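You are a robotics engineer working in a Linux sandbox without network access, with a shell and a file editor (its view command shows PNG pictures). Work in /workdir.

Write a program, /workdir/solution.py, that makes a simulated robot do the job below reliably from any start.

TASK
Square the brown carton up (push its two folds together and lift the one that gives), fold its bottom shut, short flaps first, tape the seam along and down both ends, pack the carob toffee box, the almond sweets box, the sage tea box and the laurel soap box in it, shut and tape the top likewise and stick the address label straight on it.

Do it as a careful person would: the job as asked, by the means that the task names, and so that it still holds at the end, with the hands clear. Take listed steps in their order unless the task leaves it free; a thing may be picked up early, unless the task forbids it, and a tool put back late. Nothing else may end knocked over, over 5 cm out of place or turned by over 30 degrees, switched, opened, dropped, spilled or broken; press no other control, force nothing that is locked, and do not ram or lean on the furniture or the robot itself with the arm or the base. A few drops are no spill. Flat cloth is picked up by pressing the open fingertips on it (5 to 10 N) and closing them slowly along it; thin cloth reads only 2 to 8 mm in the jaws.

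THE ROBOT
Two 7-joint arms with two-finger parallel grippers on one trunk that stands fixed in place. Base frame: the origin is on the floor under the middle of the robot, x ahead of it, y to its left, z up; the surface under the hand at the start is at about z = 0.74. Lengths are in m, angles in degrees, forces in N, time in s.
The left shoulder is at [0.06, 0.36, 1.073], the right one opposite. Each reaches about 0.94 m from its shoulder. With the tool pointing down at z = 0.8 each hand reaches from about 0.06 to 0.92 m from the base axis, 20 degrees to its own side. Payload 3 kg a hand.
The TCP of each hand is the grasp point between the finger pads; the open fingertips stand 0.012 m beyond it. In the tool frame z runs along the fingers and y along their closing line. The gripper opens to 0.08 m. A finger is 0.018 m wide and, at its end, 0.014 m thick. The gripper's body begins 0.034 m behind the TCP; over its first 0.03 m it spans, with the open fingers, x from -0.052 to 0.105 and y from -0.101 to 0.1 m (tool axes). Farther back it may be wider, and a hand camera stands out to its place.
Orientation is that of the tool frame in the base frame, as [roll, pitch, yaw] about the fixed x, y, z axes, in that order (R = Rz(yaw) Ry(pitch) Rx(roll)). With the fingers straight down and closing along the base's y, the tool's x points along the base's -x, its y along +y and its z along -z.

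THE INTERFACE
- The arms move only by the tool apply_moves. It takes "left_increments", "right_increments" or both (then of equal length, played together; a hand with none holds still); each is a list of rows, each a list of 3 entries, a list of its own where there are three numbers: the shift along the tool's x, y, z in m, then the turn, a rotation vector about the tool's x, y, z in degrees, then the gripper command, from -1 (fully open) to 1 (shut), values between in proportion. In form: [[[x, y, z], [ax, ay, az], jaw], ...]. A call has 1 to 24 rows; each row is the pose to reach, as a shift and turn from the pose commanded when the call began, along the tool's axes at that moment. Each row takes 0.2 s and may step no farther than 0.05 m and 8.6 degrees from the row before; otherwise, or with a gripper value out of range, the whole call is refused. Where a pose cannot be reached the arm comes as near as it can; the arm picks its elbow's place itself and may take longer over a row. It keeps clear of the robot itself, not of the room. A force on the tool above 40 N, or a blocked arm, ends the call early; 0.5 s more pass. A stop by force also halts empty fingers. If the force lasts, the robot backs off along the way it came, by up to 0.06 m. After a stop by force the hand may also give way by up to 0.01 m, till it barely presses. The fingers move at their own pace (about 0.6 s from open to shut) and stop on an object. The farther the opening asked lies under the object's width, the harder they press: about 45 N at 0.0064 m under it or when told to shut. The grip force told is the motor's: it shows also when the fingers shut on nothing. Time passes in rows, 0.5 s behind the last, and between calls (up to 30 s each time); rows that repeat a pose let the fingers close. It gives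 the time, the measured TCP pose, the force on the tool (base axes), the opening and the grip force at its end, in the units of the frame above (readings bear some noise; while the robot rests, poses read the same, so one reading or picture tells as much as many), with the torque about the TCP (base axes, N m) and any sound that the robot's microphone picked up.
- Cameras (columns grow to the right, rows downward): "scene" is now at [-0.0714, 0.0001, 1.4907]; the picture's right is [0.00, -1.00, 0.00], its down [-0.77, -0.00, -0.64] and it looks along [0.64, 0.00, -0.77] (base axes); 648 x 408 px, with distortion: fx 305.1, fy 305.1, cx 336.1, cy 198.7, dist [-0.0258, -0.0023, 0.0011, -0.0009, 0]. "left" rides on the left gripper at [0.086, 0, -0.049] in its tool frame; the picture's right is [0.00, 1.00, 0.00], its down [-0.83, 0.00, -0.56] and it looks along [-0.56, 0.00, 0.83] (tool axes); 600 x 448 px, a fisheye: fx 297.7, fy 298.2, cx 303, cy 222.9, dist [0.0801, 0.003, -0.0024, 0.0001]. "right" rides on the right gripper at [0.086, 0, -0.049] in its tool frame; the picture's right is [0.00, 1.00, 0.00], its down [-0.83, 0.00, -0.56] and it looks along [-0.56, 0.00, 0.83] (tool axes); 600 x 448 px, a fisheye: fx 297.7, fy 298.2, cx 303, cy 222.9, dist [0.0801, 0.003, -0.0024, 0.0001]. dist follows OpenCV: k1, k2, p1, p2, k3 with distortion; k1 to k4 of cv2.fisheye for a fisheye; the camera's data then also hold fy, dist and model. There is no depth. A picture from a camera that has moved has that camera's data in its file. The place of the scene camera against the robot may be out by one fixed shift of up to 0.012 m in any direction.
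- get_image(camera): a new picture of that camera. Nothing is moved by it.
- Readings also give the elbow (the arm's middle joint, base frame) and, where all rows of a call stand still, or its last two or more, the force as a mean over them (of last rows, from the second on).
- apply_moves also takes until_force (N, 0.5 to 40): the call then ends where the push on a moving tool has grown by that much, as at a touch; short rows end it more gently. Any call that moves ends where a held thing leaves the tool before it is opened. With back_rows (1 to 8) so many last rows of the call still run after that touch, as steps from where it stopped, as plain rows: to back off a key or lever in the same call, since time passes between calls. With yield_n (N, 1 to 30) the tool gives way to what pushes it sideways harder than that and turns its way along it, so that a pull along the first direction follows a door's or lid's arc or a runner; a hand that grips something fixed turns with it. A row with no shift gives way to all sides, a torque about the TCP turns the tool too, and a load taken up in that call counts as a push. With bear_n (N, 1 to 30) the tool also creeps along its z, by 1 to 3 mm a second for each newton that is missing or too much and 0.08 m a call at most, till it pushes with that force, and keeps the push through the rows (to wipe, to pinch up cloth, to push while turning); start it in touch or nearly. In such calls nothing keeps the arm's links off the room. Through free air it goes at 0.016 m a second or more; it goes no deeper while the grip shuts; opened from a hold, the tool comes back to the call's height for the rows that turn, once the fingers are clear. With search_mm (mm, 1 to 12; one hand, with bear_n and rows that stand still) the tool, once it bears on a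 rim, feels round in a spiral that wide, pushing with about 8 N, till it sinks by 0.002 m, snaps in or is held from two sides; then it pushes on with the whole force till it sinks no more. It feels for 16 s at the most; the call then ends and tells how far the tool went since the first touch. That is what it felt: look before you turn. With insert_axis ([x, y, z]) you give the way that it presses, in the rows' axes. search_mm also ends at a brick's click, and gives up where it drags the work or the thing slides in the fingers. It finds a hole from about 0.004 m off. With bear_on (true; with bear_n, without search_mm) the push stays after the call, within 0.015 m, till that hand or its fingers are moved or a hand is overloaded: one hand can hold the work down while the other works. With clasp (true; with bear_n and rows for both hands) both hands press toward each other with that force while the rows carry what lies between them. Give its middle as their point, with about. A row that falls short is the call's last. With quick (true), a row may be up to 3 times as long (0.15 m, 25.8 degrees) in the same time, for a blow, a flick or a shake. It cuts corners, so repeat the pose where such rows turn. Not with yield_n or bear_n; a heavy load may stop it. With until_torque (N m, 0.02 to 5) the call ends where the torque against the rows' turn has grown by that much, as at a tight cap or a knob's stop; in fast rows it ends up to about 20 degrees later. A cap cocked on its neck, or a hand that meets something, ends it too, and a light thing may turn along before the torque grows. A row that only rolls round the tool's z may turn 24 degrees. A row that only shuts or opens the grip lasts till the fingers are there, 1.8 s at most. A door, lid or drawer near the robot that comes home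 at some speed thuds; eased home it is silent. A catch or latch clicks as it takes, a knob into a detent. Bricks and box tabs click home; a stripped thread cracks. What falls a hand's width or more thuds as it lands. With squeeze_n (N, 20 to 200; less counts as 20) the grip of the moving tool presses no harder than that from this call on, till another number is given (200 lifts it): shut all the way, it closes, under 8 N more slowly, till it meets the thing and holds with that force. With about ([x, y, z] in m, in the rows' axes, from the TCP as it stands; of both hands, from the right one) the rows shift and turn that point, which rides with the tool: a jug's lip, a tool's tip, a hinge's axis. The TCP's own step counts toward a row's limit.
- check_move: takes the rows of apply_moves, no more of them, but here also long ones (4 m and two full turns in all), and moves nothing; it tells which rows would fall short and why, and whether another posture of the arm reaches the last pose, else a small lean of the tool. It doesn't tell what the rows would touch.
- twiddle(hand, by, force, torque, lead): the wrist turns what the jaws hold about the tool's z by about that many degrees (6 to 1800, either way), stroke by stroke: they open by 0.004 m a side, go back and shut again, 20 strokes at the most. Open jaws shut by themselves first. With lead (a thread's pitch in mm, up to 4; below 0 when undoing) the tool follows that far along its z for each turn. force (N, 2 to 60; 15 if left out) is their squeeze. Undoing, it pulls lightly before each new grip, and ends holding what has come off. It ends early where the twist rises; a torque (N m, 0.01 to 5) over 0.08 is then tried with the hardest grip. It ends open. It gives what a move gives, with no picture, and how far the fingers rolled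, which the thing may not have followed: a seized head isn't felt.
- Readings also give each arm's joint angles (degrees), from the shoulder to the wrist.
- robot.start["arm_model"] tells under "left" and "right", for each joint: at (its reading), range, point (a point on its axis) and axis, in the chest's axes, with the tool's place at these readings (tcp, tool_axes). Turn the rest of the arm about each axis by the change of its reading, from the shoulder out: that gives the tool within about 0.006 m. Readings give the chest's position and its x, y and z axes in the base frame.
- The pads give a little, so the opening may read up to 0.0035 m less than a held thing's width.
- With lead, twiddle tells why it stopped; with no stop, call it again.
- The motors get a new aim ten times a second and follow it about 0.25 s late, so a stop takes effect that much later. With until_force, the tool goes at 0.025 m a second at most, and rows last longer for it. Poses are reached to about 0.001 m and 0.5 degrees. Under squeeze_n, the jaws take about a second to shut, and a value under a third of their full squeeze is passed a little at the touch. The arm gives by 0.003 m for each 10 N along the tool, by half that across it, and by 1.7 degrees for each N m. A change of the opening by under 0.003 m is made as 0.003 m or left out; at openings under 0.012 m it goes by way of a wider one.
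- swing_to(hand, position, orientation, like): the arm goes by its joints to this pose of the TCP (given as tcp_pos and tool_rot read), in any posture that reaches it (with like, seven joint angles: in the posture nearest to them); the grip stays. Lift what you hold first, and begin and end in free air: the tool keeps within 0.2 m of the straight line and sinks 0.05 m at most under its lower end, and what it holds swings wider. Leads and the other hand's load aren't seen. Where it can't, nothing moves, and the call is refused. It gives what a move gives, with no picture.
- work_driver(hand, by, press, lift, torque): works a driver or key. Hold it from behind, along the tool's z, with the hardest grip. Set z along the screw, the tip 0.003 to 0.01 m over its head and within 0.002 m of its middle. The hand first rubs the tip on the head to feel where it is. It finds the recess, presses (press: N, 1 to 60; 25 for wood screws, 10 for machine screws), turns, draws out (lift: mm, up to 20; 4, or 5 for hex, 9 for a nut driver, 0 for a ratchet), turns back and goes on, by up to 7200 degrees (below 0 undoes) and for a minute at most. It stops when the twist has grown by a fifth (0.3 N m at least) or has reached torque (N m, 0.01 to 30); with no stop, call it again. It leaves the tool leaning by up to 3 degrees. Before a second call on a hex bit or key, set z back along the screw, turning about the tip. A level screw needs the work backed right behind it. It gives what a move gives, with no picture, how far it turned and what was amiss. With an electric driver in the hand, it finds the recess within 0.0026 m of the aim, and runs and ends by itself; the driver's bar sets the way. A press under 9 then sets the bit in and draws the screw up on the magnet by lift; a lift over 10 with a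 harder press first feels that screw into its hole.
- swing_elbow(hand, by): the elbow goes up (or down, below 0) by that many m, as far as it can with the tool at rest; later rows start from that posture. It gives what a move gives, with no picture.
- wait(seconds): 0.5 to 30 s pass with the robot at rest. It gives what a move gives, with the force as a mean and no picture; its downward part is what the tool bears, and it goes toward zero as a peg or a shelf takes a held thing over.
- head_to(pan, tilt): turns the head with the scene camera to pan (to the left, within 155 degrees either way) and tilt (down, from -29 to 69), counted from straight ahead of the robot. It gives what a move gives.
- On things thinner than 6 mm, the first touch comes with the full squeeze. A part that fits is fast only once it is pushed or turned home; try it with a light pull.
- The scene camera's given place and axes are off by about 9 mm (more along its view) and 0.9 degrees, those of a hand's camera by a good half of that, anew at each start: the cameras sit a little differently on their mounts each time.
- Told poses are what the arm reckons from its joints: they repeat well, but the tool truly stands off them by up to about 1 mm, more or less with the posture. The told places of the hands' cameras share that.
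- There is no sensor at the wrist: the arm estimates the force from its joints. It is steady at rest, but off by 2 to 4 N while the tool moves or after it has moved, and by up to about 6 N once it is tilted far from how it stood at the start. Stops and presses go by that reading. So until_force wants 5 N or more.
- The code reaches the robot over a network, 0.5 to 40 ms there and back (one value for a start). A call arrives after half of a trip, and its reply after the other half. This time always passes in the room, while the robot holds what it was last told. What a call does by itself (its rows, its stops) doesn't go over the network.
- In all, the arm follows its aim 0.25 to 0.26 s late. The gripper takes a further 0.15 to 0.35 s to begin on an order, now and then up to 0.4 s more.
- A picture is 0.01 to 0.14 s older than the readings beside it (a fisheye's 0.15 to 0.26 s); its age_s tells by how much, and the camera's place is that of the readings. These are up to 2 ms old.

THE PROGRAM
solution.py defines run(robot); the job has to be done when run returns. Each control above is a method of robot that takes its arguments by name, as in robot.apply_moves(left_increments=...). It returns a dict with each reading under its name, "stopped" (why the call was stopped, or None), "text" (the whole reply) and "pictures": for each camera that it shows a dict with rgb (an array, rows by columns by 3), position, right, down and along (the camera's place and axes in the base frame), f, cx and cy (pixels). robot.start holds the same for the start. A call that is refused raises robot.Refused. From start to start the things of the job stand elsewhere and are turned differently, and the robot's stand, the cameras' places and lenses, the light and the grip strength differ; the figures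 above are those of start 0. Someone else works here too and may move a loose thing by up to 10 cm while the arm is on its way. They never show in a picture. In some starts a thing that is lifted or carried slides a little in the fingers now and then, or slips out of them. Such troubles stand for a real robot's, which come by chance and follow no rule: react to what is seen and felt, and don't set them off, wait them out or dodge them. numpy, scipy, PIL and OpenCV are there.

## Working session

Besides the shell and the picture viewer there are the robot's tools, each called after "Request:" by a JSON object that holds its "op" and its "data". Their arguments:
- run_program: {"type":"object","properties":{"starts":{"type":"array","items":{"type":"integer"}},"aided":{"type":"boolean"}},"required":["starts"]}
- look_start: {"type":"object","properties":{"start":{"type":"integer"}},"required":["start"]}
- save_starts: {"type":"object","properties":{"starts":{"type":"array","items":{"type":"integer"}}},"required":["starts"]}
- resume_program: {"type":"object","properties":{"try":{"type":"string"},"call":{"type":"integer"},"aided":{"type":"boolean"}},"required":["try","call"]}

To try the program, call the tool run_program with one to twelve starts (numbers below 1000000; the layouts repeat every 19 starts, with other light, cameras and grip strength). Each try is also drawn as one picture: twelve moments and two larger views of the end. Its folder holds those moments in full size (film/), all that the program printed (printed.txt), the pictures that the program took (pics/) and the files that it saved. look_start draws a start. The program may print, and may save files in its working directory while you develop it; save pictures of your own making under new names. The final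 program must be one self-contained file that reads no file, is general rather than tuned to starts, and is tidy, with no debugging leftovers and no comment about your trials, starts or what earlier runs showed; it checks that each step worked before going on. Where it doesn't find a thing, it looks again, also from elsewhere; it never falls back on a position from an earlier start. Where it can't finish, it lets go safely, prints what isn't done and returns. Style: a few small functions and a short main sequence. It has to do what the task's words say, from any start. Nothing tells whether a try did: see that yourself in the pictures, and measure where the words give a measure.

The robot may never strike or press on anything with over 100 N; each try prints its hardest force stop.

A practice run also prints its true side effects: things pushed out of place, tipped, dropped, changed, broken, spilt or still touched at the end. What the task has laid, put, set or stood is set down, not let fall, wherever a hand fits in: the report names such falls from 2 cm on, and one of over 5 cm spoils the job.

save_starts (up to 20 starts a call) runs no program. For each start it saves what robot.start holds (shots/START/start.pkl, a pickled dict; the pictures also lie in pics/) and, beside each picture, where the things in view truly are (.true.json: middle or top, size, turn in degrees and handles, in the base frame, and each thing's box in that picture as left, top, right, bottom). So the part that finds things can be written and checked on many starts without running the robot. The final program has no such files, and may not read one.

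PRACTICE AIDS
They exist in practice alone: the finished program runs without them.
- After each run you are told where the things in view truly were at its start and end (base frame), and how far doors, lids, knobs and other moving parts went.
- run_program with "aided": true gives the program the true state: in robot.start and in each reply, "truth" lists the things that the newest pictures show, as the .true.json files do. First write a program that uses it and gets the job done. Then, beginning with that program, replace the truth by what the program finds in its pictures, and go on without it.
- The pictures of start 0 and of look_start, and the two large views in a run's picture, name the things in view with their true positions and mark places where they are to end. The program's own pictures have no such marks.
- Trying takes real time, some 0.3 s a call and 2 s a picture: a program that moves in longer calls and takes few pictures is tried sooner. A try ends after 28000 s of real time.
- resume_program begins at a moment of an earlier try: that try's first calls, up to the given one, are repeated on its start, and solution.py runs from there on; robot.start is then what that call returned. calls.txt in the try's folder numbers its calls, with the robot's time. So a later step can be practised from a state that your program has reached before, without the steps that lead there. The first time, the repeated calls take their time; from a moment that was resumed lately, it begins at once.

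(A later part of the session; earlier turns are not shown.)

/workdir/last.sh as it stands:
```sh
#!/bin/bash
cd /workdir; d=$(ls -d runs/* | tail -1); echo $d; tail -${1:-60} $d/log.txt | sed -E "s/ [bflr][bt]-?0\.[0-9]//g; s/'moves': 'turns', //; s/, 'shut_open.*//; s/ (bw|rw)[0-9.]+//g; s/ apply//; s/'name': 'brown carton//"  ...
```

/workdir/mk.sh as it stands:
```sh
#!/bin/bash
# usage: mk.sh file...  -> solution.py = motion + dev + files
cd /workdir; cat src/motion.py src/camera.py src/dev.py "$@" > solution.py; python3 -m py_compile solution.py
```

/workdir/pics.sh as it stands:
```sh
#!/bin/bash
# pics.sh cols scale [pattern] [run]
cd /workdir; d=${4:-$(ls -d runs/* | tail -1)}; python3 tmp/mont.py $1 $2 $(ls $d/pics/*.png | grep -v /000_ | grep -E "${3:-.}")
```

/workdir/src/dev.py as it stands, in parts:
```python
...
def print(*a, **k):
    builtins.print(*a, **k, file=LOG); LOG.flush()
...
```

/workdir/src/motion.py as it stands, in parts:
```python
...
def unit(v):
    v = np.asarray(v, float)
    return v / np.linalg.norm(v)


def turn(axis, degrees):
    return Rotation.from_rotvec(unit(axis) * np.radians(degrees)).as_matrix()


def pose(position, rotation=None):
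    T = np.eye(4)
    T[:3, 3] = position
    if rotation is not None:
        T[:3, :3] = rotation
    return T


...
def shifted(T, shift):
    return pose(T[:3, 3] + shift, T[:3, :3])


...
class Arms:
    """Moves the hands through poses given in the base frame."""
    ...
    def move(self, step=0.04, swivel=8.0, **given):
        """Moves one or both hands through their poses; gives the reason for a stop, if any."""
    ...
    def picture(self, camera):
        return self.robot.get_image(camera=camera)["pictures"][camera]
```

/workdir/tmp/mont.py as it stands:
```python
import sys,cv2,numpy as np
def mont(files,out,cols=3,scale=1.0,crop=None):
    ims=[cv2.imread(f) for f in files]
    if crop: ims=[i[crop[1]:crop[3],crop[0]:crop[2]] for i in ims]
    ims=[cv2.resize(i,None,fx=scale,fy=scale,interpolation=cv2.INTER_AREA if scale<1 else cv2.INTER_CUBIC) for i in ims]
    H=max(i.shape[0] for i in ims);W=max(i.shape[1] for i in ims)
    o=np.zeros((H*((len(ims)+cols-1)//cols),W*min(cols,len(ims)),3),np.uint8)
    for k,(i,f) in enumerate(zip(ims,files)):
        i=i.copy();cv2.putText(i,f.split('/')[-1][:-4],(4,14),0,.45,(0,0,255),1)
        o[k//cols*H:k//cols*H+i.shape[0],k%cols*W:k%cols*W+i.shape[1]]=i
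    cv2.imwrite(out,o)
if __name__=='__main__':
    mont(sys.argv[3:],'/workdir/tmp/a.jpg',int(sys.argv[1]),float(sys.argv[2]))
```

Request:
{"op": "resume_program", "data": {"try": "runs/010_start4", "call": 50, "aided": true}}

```text
start 4: the program ran to its end; ended at 92 s after 11 calls; force stops 0; side effects: none; picture: runs/011_start4/film.png
truly, at the start (base frame, m): brown carton middle [0.405, -0.125, 0.742], turned -90.0 degrees; carob toffee box middle [0.296, 0.278, 0.756], turned 166.0 degrees; brown carton inside top [0.365, -0.125, 0.818], turned -90.0 degrees; almond sweets box middle [0.301, 0.123, 0.758], turned -172.0 degrees; sage tea box middle [0.426, 0.055, 0.76], turned -107.0 degrees; laurel soap box middle [0.419, 0.171, 0.755], turned 22.0 degrees; address label middle [0.535, 0.13, 0.815], turned -90.0 degrees; brown carton back top flap middle [0.489, -0.275, 0.751], turned to 0.0 degrees (shut 90.0, open 0.0); brown carton front top flap middle [0.489, -0.125, 0.742], turned to 0.0 degrees (shut 90.0, open 0.0); brown carton back wall middle [0.405, -0.275, 0.751], turned to 178.0 degrees (shut 90.0, open 0.0); brown carton left top flap middle [0.485, -0.1, 0.748], turned to 0.0 degrees (shut 90.0, open 0.0); brown carton left wall middle [0.405, -0.1, 0.748], turned to 2.0 degrees (shut 90.0, open 0.0); leaflet middle [0.809, -0.2, 0.873], turned -90.0 degrees; brown carton back bottom flap middle [0.321, -0.275, 0.751], turned to 0.0 degrees (shut 90.0, open 0.0); label feeder middle [0.561, 0.13, 0.777], turned -90.0 degrees; brown carton front bottom flap middle [0.321, -0.125, 0.742], turned to 0.0 degrees (shut 90.0, open 0.0)
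truly, at the end (base frame, m): brown carton middle [0.404, -0.107, 0.742], turned -90.0 degrees; carob toffee box middle [0.296, 0.278, 0.756], turned 166.0 degrees; almond sweets box middle [0.42, 0.371, 0.758], turned -180.0 degrees; laurel soap box middle [0.62, 0.33, 0.755], turned 0.0 degrees; brown carton left wall middle [0.404, -0.045, 0.808], turned to 57.4 degrees (shut 90.0, open 0.0); brown carton left top flap middle [0.484, -0.045, 0.808], turned to 0.0 degrees (shut 90.0, open 0.0); brown carton left bottom flap middle [0.324, -0.045, 0.808], turned to 0.0 degrees (shut 90.0, open 0.0); brown carton back wall middle [0.404, -0.187, 0.872], turned to 122.6 degrees (shut 90.0, open 0.0); brown carton right wall middle [0.404, -0.248, 0.806], turned to 57.4 degrees (shut 90.0, open 0.0); brown carton back top flap middle [0.488, -0.187, 0.872], turned to 0.0 degrees (shut 90.0, open 0.0); brown carton back bottom flap middle [0.32, -0.187, 0.872], turned to 0.0 degrees (shut 90.0, open 0.0); label feeder middle [0.561, 0.13, 0.777], turned -90.0 degrees; brown carton front top flap middle [0.488, -0.107, 0.742], turned to 0.3 degrees (shut 90.0, open 0.0); brown carton front bottom flap middle [0.32, -0.107, 0.742], turned to 0.1 degrees (shut 90.0, open 0.0); brown carton right top flap middle [0.484, -0.248, 0.806], turned to -0.0 degrees (shut 90.0, open 0.0); brown carton right bottom flap middle [0.324, -0.248, 0.806], turned to -0.0 degrees (shut 90.0, open 0.0)
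truly, parts that move: brown carton back top flap turns from 90 (shut) to 0 (open) degrees: 0 at the start, 0 to 0 on the way, 0 at the end; brown carton front top flap turns from 90 (shut) to 0 (open) degrees: 0 at the start, 0 to 0.3 on the way, 0.3 at the end; brown carton back wall turns from 90 (shut) to 0 (open) degrees: 178 at the start, 62.6 to 178 on the way, 122.6 at the end; brown carton left top flap turns from 90 (shut) to 0 (open) degrees: 0 at the start, 0 to 0 on the way, 0 at the end; brown carton left wall turns from 90 (shut) to 0 (open) degrees: 2 at the start, 2 to 117.4 on the way, 57.4 at the end; brown carton back bottom flap turns from 90 (shut) to 0 (open) degrees: 0 at the start, 0 to 0 on the way, 0 at the end; brown carton front bottom flap turns from 90 (shut) to 0 (open) degrees: 0 at the start, 0 to 0.1 on the way, 0.1 at the end; brown carton right wall turns from 90 (shut) to 0 (open) degrees: 78.4 at the start, 57.4 to 117.4 on the way, 57.4 at the end
```

```bash
cd /workdir; ./last.sh 48
```

```text
runs/011_start4
#1 67s wait L[0.405 0.020 0.756] F[-0.4 4.9 -0.5] w40 R[0.405 -0.207 0.864] F[-0.4 -6.5 3.8] w20 lw117.4
#2 68s R[0.404 -0.222 0.869] F[0.5 -2.2 -0.3] w20 lw98.5
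#3 69s R[0.405 -0.237 0.874] F[-0.1 -1.4 0.9] w20 lw84.2
#4 71s R[0.405 -0.252 0.880] F[1.8 -1.1 1.3] w20 lw77.9
#5 72s R[0.405 -0.266 0.886] F[-1.0 -0.5 1.3] w20 lw71.8
#6 73s R[0.405 -0.281 0.892] F[1.0 -0.7 2.0] w20 lw64.0
#7 75s R[0.405 -0.296 0.898] F[-0.6 -0.7 1.3] w20 lw57.4
#8 76s R[0.405 -0.312 0.904] F[0.2 -0.3 -0.6] w20 lw57.4
#9 77s L[0.405 0.048 0.787] F[0.3 -2.0 -0.5] w40 R[0.405 -0.312 0.964] F[0.8 -0.2 0.7] w20 lw57.4
    { left wall', 'centre': [0.404, -0.045, 0.808], 'axis': [-1.0, 0.0, 0.0], 'pivot': [0.404, -0.087, 0.87], 'now': 57.4
    { back wall', 'centre': [0.404, -0.187, 0.872], 'axis': [-1.0, 0.0, 0.0], 'pivot': [0.404, -0.287, 0.87], 'now': 122.6
    { right wall', 'centre': [0.404, -0.248, 0.806], 'axis': [-1.0, 0.0, 0.0], 'pivot': [0.404, -0.207, 0.743], 'now': 57.4
#10 92s wait L[0.405 0.048 0.787] F[0.3 -1.6 0.0] w40 R[0.405 -0.312 0.964] F[0.4 0.2 1.7] w20 lw57.4
#11 pic scene lw57.4
END 11
```

Request:
{"op": "resume_program", "data": {"try": "runs/010_start4", "call": 51, "aided": true}}

```text
start 4: the program ran to its end; ended at 93 s after 11 calls; force stops 0; side effects: none; picture: runs/012_start4/film.png
truly, at the start (base frame, m): brown carton middle [0.405, -0.125, 0.742], turned -90.0 degrees; carob toffee box middle [0.296, 0.278, 0.756], turned 166.0 degrees; brown carton inside top [0.365, -0.125, 0.818], turned -90.0 degrees; almond sweets box middle [0.301, 0.123, 0.758], turned -172.0 degrees; sage tea box middle [0.426, 0.055, 0.76], turned -107.0 degrees; laurel soap box middle [0.419, 0.171, 0.755], turned 22.0 degrees; address label middle [0.535, 0.13, 0.815], turned -90.0 degrees; brown carton back top flap middle [0.489, -0.275, 0.751], turned to 0.0 degrees (shut 90.0, open 0.0); brown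 carton front top flap middle [0.489, -0.125, 0.742], turned to 0.0 degrees (shut 90.0, open 0.0); brown carton back wall middle [0.405, -0.275, 0.751], turned to 178.0 degrees (shut 90.0, open 0.0); brown carton left top flap middle [0.485, -0.1, 0.748], turned to 0.0 degrees (shut 90.0, open 0.0); brown carton left wall middle [0.405, -0.1, 0.748], turned to 2.0 degrees (shut 90.0, open 0.0); leaflet middle [0.809, -0.2, 0.873], turned -90.0 degrees; brown carton back bottom flap middle [0.321, -0.275, 0.751], turned to 0.0 degrees (shut 90.0, open 0.0); label feeder middle [0.561, 0.13, 0.777], turned -90.0 degrees; brown carton front bottom flap middle [0.321, -0.125, 0.742], turned to 0.0 degrees (shut 90.0, open 0.0)
truly, at the end (base frame, m): brown carton middle [0.404, -0.116, 0.742], turned -90.0 degrees; carob toffee box middle [0.296, 0.278, 0.756], turned 166.0 degrees; almond sweets box middle [0.42, 0.371, 0.758], turned -180.0 degrees; laurel soap box middle [0.62, 0.33, 0.755], turned 0.0 degrees; brown carton left wall middle [0.404, -0.042, 0.814], turned to 68.2 degrees (shut 90.0, open 0.0); brown carton left top flap middle [0.484, -0.042, 0.814], turned to 0.0 degrees (shut 90.0, open 0.0); brown carton left bottom flap middle [0.324, -0.042, 0.814], turned to 0.0 degrees (shut 90.0, open 0.0); brown carton back wall middle [0.404, -0.172, 0.885], turned to 111.8 degrees (shut 90.0, open 0.0); brown carton right wall middle [0.404, -0.246, 0.813], turned to 68.2 degrees (shut 90.0, open 0.0); brown carton back top flap middle [0.488, -0.171, 0.885], turned to 0.0 degrees (shut 90.0, open 0.0); brown carton back bottom flap middle [0.32, -0.172, 0.885], turned to 0.0 degrees (shut 90.0, open 0.0); brown carton right top flap middle [0.484, -0.245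, 0.813], turned to -0.0 degrees (shut 90.0, open 0.0); label feeder middle [0.561, 0.131, 0.777], turned -91.0 degrees; brown carton right bottom flap middle [0.324, -0.246, 0.813], turned to -0.0 degrees (shut 90.0, open 0.0); brown carton front top flap middle [0.488, -0.116, 0.742], turned to 0.3 degrees (shut 90.0, open 0.0); brown carton front bottom flap middle [0.32, -0.116, 0.742], turned to 0.1 degrees (shut 90.0, open 0.0)
truly, parts that move: brown carton back top flap turns from 90 (shut) to 0 (open) degrees: 0 at the start, 0 to 0 on the way, 0 at the end; brown carton front top flap turns from 90 (shut) to 0 (open) degrees: 0 at the start, 0 to 0.3 on the way, 0.3 at the end; brown carton back wall turns from 90 (shut) to 0 (open) degrees: 178 at the start, 53 to 178 on the way, 111.8 at the end; brown carton left top flap turns from 90 (shut) to 0 (open) degrees: 0 at the start, 0 to 0 on the way, 0 at the end; brown carton left wall turns from 90 (shut) to 0 (open) degrees: 2 at the start, 2 to 127 on the way, 68.2 at the end; brown carton back bottom flap turns from 90 (shut) to 0 (open) degrees: 0 at the start, 0 to 0 on the way, 0 at the end; brown carton front bottom flap turns from 90 (shut) to 0 (open) degrees: 0 at the start, 0 to 0.1 on the way, 0.1 at the end; brown carton right wall turns from 90 (shut) to 0 (open) degrees: 117.3 at the start, 68.2 to 127 on the way, 68.2 at the end
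```

```bash
cd /workdir; ./last.sh 48; ./pics.sh 1 1
```

```text
runs/012_start4
#1 68s wait L[0.406 0.031 0.756] F[0.0 6.2 0.5] w40 R[0.405 -0.192 0.860] F[-0.4 -8.6 4.0] w20 lw127.0
#2 69s R[0.405 -0.207 0.864] F[-0.1 -3.2 1.6] w20 lw106.7
#3 70s R[0.404 -0.221 0.870] F[0.3 -1.3 2.4] w20 lw93.9
#4 72s R[0.406 -0.237 0.876] F[-0.7 -2.3 1.0] w20 lw87.4
#5 73s R[0.405 -0.251 0.882] F[-0.3 -2.1 0.5] w20 lw81.6
#6 74s R[0.405 -0.267 0.888] F[-1.0 -0.4 2.2] w20 lw75.2
#7 76s R[0.406 -0.281 0.894] F[0.1 -0.7 0.0] w20 lw69.2
#8 77s R[0.405 -0.296 0.900] F[-0.3 -0.2 0.5] w20 lw68.2
#9 78s L[0.406 0.059 0.787] F[0.5 -0.7 -0.1] w40 R[0.405 -0.296 0.960] F[1.1 -0.9 -0.2] w20 lw68.2
    { left wall', 'centre': [0.404, -0.042, 0.814], 'axis': [-1.0, 0.0, 0.0], 'pivot': [0.404, -0.072, 0.883], 'now': 68.2
    { back wall', 'centre': [0.404, -0.172, 0.885], 'axis': [-1.0, 0.0, 0.0], 'pivot': [0.404, -0.272, 0.883], 'now': 111.8
    { right wall', 'centre': [0.404, -0.246, 0.813], 'axis': [-1.0, 0.0, 0.0], 'pivot': [0.404, -0.216, 0.743], 'now': 68.2
#10 93s wait L[0.405 0.059 0.787] F[0.2 -0.6 0.5] w40 R[0.405 -0.296 0.960] F[0.4 -0.8 0.6] w20 lw68.2
#11 pic scene lw68.2
END 11
```

View /workdir/tmp/a.jpg

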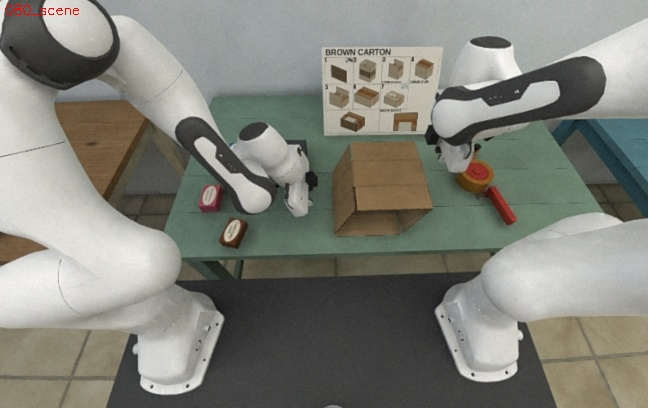

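```bash
cd /workdir
cat > src/camera.py <<'EOF'
import cv2


class View:
    """A picture with its camera: maps between the base frame and pixels."""

    def __init__(self, shot, correction=None):
        self.rgb = np.asarray(shot["rgb"])
        axes = np.column_stack([shot["right"], shot["down"], shot["along"]]).astype(float)
        u, _, vt = np.linalg.svd(axes)
        self.told = pose(shot["position"], u @ vt)
        self.pose = self.told if correction is None else self.told @ correction
        self.focal = np.array([shot["f"], shot.get("fy", shot["f"])], float)
        self.centre = np.array([shot["cx"], shot["cy"]], float)
        self.dist = np.array(shot.get("dist", [0] * 5), float)
        self.fisheye = shot.get("model") == "fisheye"

    def lens(self, local):
        """Pixels of points given in the camera's axes."""
        x, y, z = np.moveaxis(local, -1, 0)
        k = self.dist
        if self.fisheye:
            r = np.hypot(x, y) + 1e-12
            a = np.minimum(np.arctan2(r, z), 1.6)
            s = a * (1 + a ** 2 * (k[0] + a ** 2 * (k[1] + a ** 2 * (k[2] + a ** 2 * k[3])))) / r
            flat = np.stack([x * s, y * s], -1)
        else:
            x, y = x / np.maximum(z, 1e-3), y / np.maximum(z, 1e-3)
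            q = np.minimum(x * x + y * y, 3.0)
            s = 1 + q * (k[0] + q * (k[1] + q * k[4]))
            flat = np.stack([x * s + 2 * k[2] * x * y + k[3] * (q + 2 * x * x),
                             y * s + k[2] * (q + 2 * y * y) + 2 * k[3] * x * y], -1)
        return flat * self.focal + self.centre

    def pixels(self, points):
        return self.lens((np.asarray(points, float) - self.pose[:3, 3]) @ self.pose[:3, :3])

    def local_rays(self, pixels):
        K = np.array([[self.focal[0], 0, self.centre[0]], [0, self.focal[1], self.centre[1]], [0, 0, 1]])
        given = np.asarray(pixels, float).reshape(-1, 1, 2)
        undo = cv2.fisheye.undistortPoints if self.fisheye else cv2.undistortPoints
        flat = undo(given, K, self.dist).reshape(-1, 2)
        rays = np.column_stack([flat, np.ones(len(flat))])
        return rays / np.linalg.norm(rays, axis=1, keepdims=True)

    def at_height(self, pixels, z):
        """Where the pixels' rays meet a level plane."""
        rays = self.local_rays(pixels) @ self.pose[:3, :3].T
        eye = self.pose[:3, 3]
        return eye + rays * ((z - eye[2]) / np.minimum(rays[:, 2], -1e-3))[:, None]

    def sample(self, image, points, outside=0):
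        """Values of a picture at a grid of points of the base frame."""
        px = self.pixels(points).astype(np.float32)
        return cv2.remap(image, px[..., 0], px[..., 1], cv2.INTER_LINEAR, borderValue=outside)
EOF
cat > tmp/lib.py <<'EOF'
import json,glob,pickle,sys,os
exec(open('/workdir/src/motion.py').read()); exec(open('/workdir/src/camera.py').read())
np.set_printoptions(precision=4,suppress=True,linewidth=180)
def shot(png):
    d=json.load(open(png[:-4]+'.json')); d['rgb']=cv2.imread(png)[:,:,::-1].copy(); return d
def view(png,corr=None): return View(shot(png),corr)
def ortho(v,o,ex,ey,xr,yr,res=.0005,grid=.02):
    xs=np.arange(xr[0],xr[1],res); ys=np.arange(yr[1],yr[0],-res)
    P=np.asarray(o)+xs[None,:,None]*np.asarray(ex)+ys[:,None,None]*np.asarray(ey)
    im=v.sample(v.rgb,P)[:,:,::-1].copy()
    if grid:
        ov=im.copy()
        for g in np.arange(np.ceil(xr[0]/grid),xr[1]/grid):
            c=int(round((g*grid-xr[0])/res)); cv2.line(ov,(c,0),(c,im.shape[0]),(255,255,0),1); cv2.putText(im,'%d'%round(g*grid*1000),(c+2,10),0,.35,(0,255,255),1);cv2.putText(ov,'%d'%round(g*grid*1000),(c+2,10),0,.35,(0,255,255),1)
        for g in np.arange(np.ceil(yr[0]/grid),yr[1]/grid):
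            c=int(round((yr[1]-g*grid)/res)); cv2.line(ov,(0,c),(im.shape[1],c),(255,255,0),1); cv2.putText(im,'%d'%round(g*grid*1000),(2,c-2),0,.35,(0,255,255),1);cv2.putText(ov,'%d'%round(g*grid*1000),(2,c-2),0,.35,(0,255,255),1)
        im=cv2.addWeighted(im,.75,ov,.25,0)
    return im
def lastrun(): return sorted(glob.glob('/workdir/runs/*'))[-1]
def runpics(d=None,pat=''): return [f for f in sorted(glob.glob((d or lastrun())+'/pics/*'+pat+'.png')) if '/000_' not in f]
EOF
sed -i 's#cat src/motion.py src/dev.py#cat src/motion.py src/camera.py src/dev.py#' mk.sh
cat >> src/dev.py <<'EOF'

CAM = np.array([[0, 1, 0], [-.8266, 0, -.5628], [-.5628, 0, .8266]]).T
def eye_pose(cam, target, right):
    cam = np.array(cam, float); al = unit(np.array(target) - cam)
    r = unit(np.array(right, float) - al * np.dot(right, al)); R = np.array([r, np.cross(al, r), al]).T @ CAM.T
    u, _, vt = np.linalg.svd(R); R = u @ vt
    return pose(cam - R @ np.array([.086, 0, -.049]), R)
EOF
cat > exp/e3.py <<'EOF'
def main(r):
    a=Arms(r); r.verbose=2
    G=pose([.444,-.556,.769],turn(Z,10)); g=lambda *p:(G@np.array([*p,1]))[:3]
    ey=G[:3,1]; ex=G[:3,0]
    for cam,t,rt in ((g(.13,-.03,.13),g(.13,-.03,0),ey),(g(.14,-.01,.11),g(.14,-.01,0),ey),(g(0,0,.25),g(0,0,0),ey),(g(-.09,-.02,.15),g(-.09,-.02,0),ey),
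                     (g(.15,.09,.08),g(.13,-.03,0),ex),(g(.14,-.14,.08),g(.13,-.03,0),-ex)):
        T=eye_pose(cam,t,rt)
        a.move(right=[shifted(a.aimed['right'],Z*.05),shifted(T,Z*.08),T]); a.picture('right')
EOF
./mk.sh exp/e3.py
```

```text
(no output)
```

Request:
{"op": "run_program", "data": {"starts": [2], "aided": true}}

```text
start 2: the program ran to its end; ended at 19 s after 13 calls; force stops 0; side effects: none; picture: runs/013_start2/film.png
truly, at the start (base frame, m): brown carton middle [0.405, -0.175, 0.742], turned -90.0 degrees; carob toffee box middle [0.333, -0.025, 0.756], turned -179.0 degrees; brown carton inside top [0.365, -0.175, 0.818], turned -90.0 degrees; almond sweets box middle [0.368, 0.108, 0.758], turned 166.0 degrees; sage tea box middle [0.503, -0.034, 0.76], turned -175.0 degrees; laurel soap box middle [0.39, 0.211, 0.755], turned 57.0 degrees; address label middle [0.535, 0.08, 0.815], turned -90.0 degrees; brown carton back top flap middle [0.489, -0.325, 0.751], turned to 0.0 degrees (shut 90.0, open 0.0); brown carton back wall middle [0.405, -0.325, 0.751], turned to 178.0 degrees (shut 90.0, open 0.0); red tape gun middle [0.444, -0.556, 0.769], turned 10.0 degrees; label feeder middle [0.561, 0.08, 0.777], turned -90.0 degrees; brown carton back bottom flap middle [0.321, -0.325, 0.751], turned to 0.0 degrees (shut 90.0, open 0.0); brown carton front top flap middle [0.489, -0.175, 0.742], turned to 0.0 degrees (shut 90.0, open 0.0); brown carton left top flap middle [0.485, -0.15, 0.748], turned to 0.0 degrees (shut 90.0, open 0.0); brown carton left wall middle [0.405, -0.15, 0.748], turned to 2.0 degrees (shut 90.0, open 0.0); leaflet middle [0.809, -0.25, 0.873], turned -90.0 degrees
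truly, at the end (base frame, m): brown carton middle [0.405, -0.175, 0.742], turned -90.0 degrees; carob toffee box middle [0.333, -0.025, 0.756], turned -179.0 degrees; brown carton inside top [0.365, -0.175, 0.818], turned -90.0 degrees; almond sweets box middle [0.368, 0.108, 0.758], turned 166.0 degrees; sage tea box middle [0.503, -0.034, 0.76], turned -175.0 degrees; laurel soap box middle [0.39, 0.211, 0.755], turned 57.0 degrees; address label middle [0.535, 0.08, 0.815], turned -90.0 degrees; red tape gun middle [0.444, -0.556, 0.769], turned 10.0 degrees; brown carton right top flap middle [0.485, -0.35, 0.744], turned to -0.0 degrees (shut 90.0, open 0.0); brown carton back top flap middle [0.489, -0.325, 0.751], turned to 0.0 degrees (shut 90.0, open 0.0); brown carton right wall middle [0.405, -0.35, 0.744], turned to 2.0 degrees (shut 90.0, open 0.0); label feeder middle [0.561, 0.08, 0.777], turned -90.0 degrees; brown carton back wall middle [0.405, -0.325, 0.751], turned to 178.0 degrees (shut 90.0, open 0.0); brown carton back bottom flap middle [0.321, -0.325, 0.751], turned to 0.0 degrees (shut 90.0, open 0.0); leaflet middle [0.809, -0.25, 0.873], turned -90.0 degrees; brown carton front top flap middle [0.489, -0.175, 0.742], turned to 0.0 degrees (shut 90.0, open 0.0)
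truly, parts that move: brown carton back top flap turns from 90 (shut) to 0 (open) degrees: 0 at the start, 0 to 0 on the way, 0 at the end; brown carton back wall turns from 90 (shut) to 0 (open) degrees: 178 at the start, 178 to 178 on the way, 178 at the end; brown carton back bottom flap turns from 90 (shut) to 0 (open) degrees: 0 at the start, 0 to 0 on the way, 0 at the end; brown carton front top flap turns from 90 (shut) to 0 (open) degrees: 0 at the start, 0 to 0 on the way, 0 at the end; brown carton left top flap turns from 90 (shut) to 0 (open) degrees: 0 at the start, 0 to 0 on the way, 0 at the end; brown carton left wall turns from 90 (shut) to 0 (open) degrees: 2 at the start, 2 to 2 on the way, 2 at the end; brown carton right top flap turns from 90 (shut) to 0 (open) degrees: -0 at the start, -0 to -0 on the way, -0 at the end; brown carton right wall turns from 90 (shut) to 0 (open) degrees: 2 at the start, 2 to 2 on the way, 2 at the end
),T]); a.picture('right')
    ~~~~~~^^^^^^^^^^^^^^^^^^^^^^^^^^^^^^^^^^^^^^^^^^^^^^^^^^^^^^^^^^^^
  File "solution.py", line 120, in move
    self.reading = self.robot.apply_moves(**rows, **given)
                   ~~~~~~~~~~~~~~~~~~~~~~^^^^^^^^^^^^^^^^^
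  File "solution.py", line 216, in call
    o = getattr(s.r, name)(**k); s.n += 1; s.take(o)
           ~~~~~~~~~~~~^^
Refused: row 1 steps farther than a row can; nothing moved
```

```bash
cd /workdir; ./last.sh 20; python3 - <<'EOF'
exec(open('/workdir/tmp/lib.py').read())
f=runpics(); print(f)
G=pose([.444,-.556,.769],turn(Z,10))
a=ortho(view(f[2]),G[:3,3]+Z*.025,G[:3,0],G[:3,1],(-.17,.17),(-.08,.08),res=.0003)
b=[ortho(view(k),G[:3,3]+Z*.025,G[:3,0],G[:3,1],(.08,.17),(-.07,.02),res=.00016,grid=.01) for k in f[:2]]
b=np.hstack(b); b=np.pad(b,((0,0),(0,a.shape[1]-b.shape[1]),(0,0)))
cv2.imwrite('tmp/b.jpg',np.vstack([a,b]))
EOF
python3 tmp/mont.py 2 1.1 $(ls $(ls -d runs/* | tail -1)/pics/*.png | tail -2)
```

```text
runs/013_start2
Traceback (most recent call last):
  File "solution.py", line 239, in run
    main(spy)
    ~~~~^^^^^
  File "solution.py", line 258, in main
    a.move(right=[shifted(a.aimed['right'],Z*.05),shifted(T,Z*.08),T]); a.picture('right')
    ~~~~~~^^^^^^^^^^^^^^^^^^^^^^^^^^^^^^^^^^^^^^^^^^^^^^^^^^^^^^^^^^^^
  File "solution.py", line 120, in move
    self.reading = self.robot.apply_moves(**rows, **given)
                   ~~~~~~~~~~~~~~~~~~~~~~^^^^^^^^^^^^^^^^^
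  File "solution.py", line 216, in call
    o = getattr(s.r, name)(**k); s.n += 1; s.take(o)
Refused: row 1 steps farther than a row can; nothing moved

END 12
['/workdir/runs/013_start2/pics/003_right.png', '/workdir/runs/013_start2/pics/006_right.png', '/workdir/runs/013_start2/pics/008_right.png', '/workdir/runs/013_start2/pics/010_right.png', '/workdir/runs/013_start2/pics/013_right.png']
```

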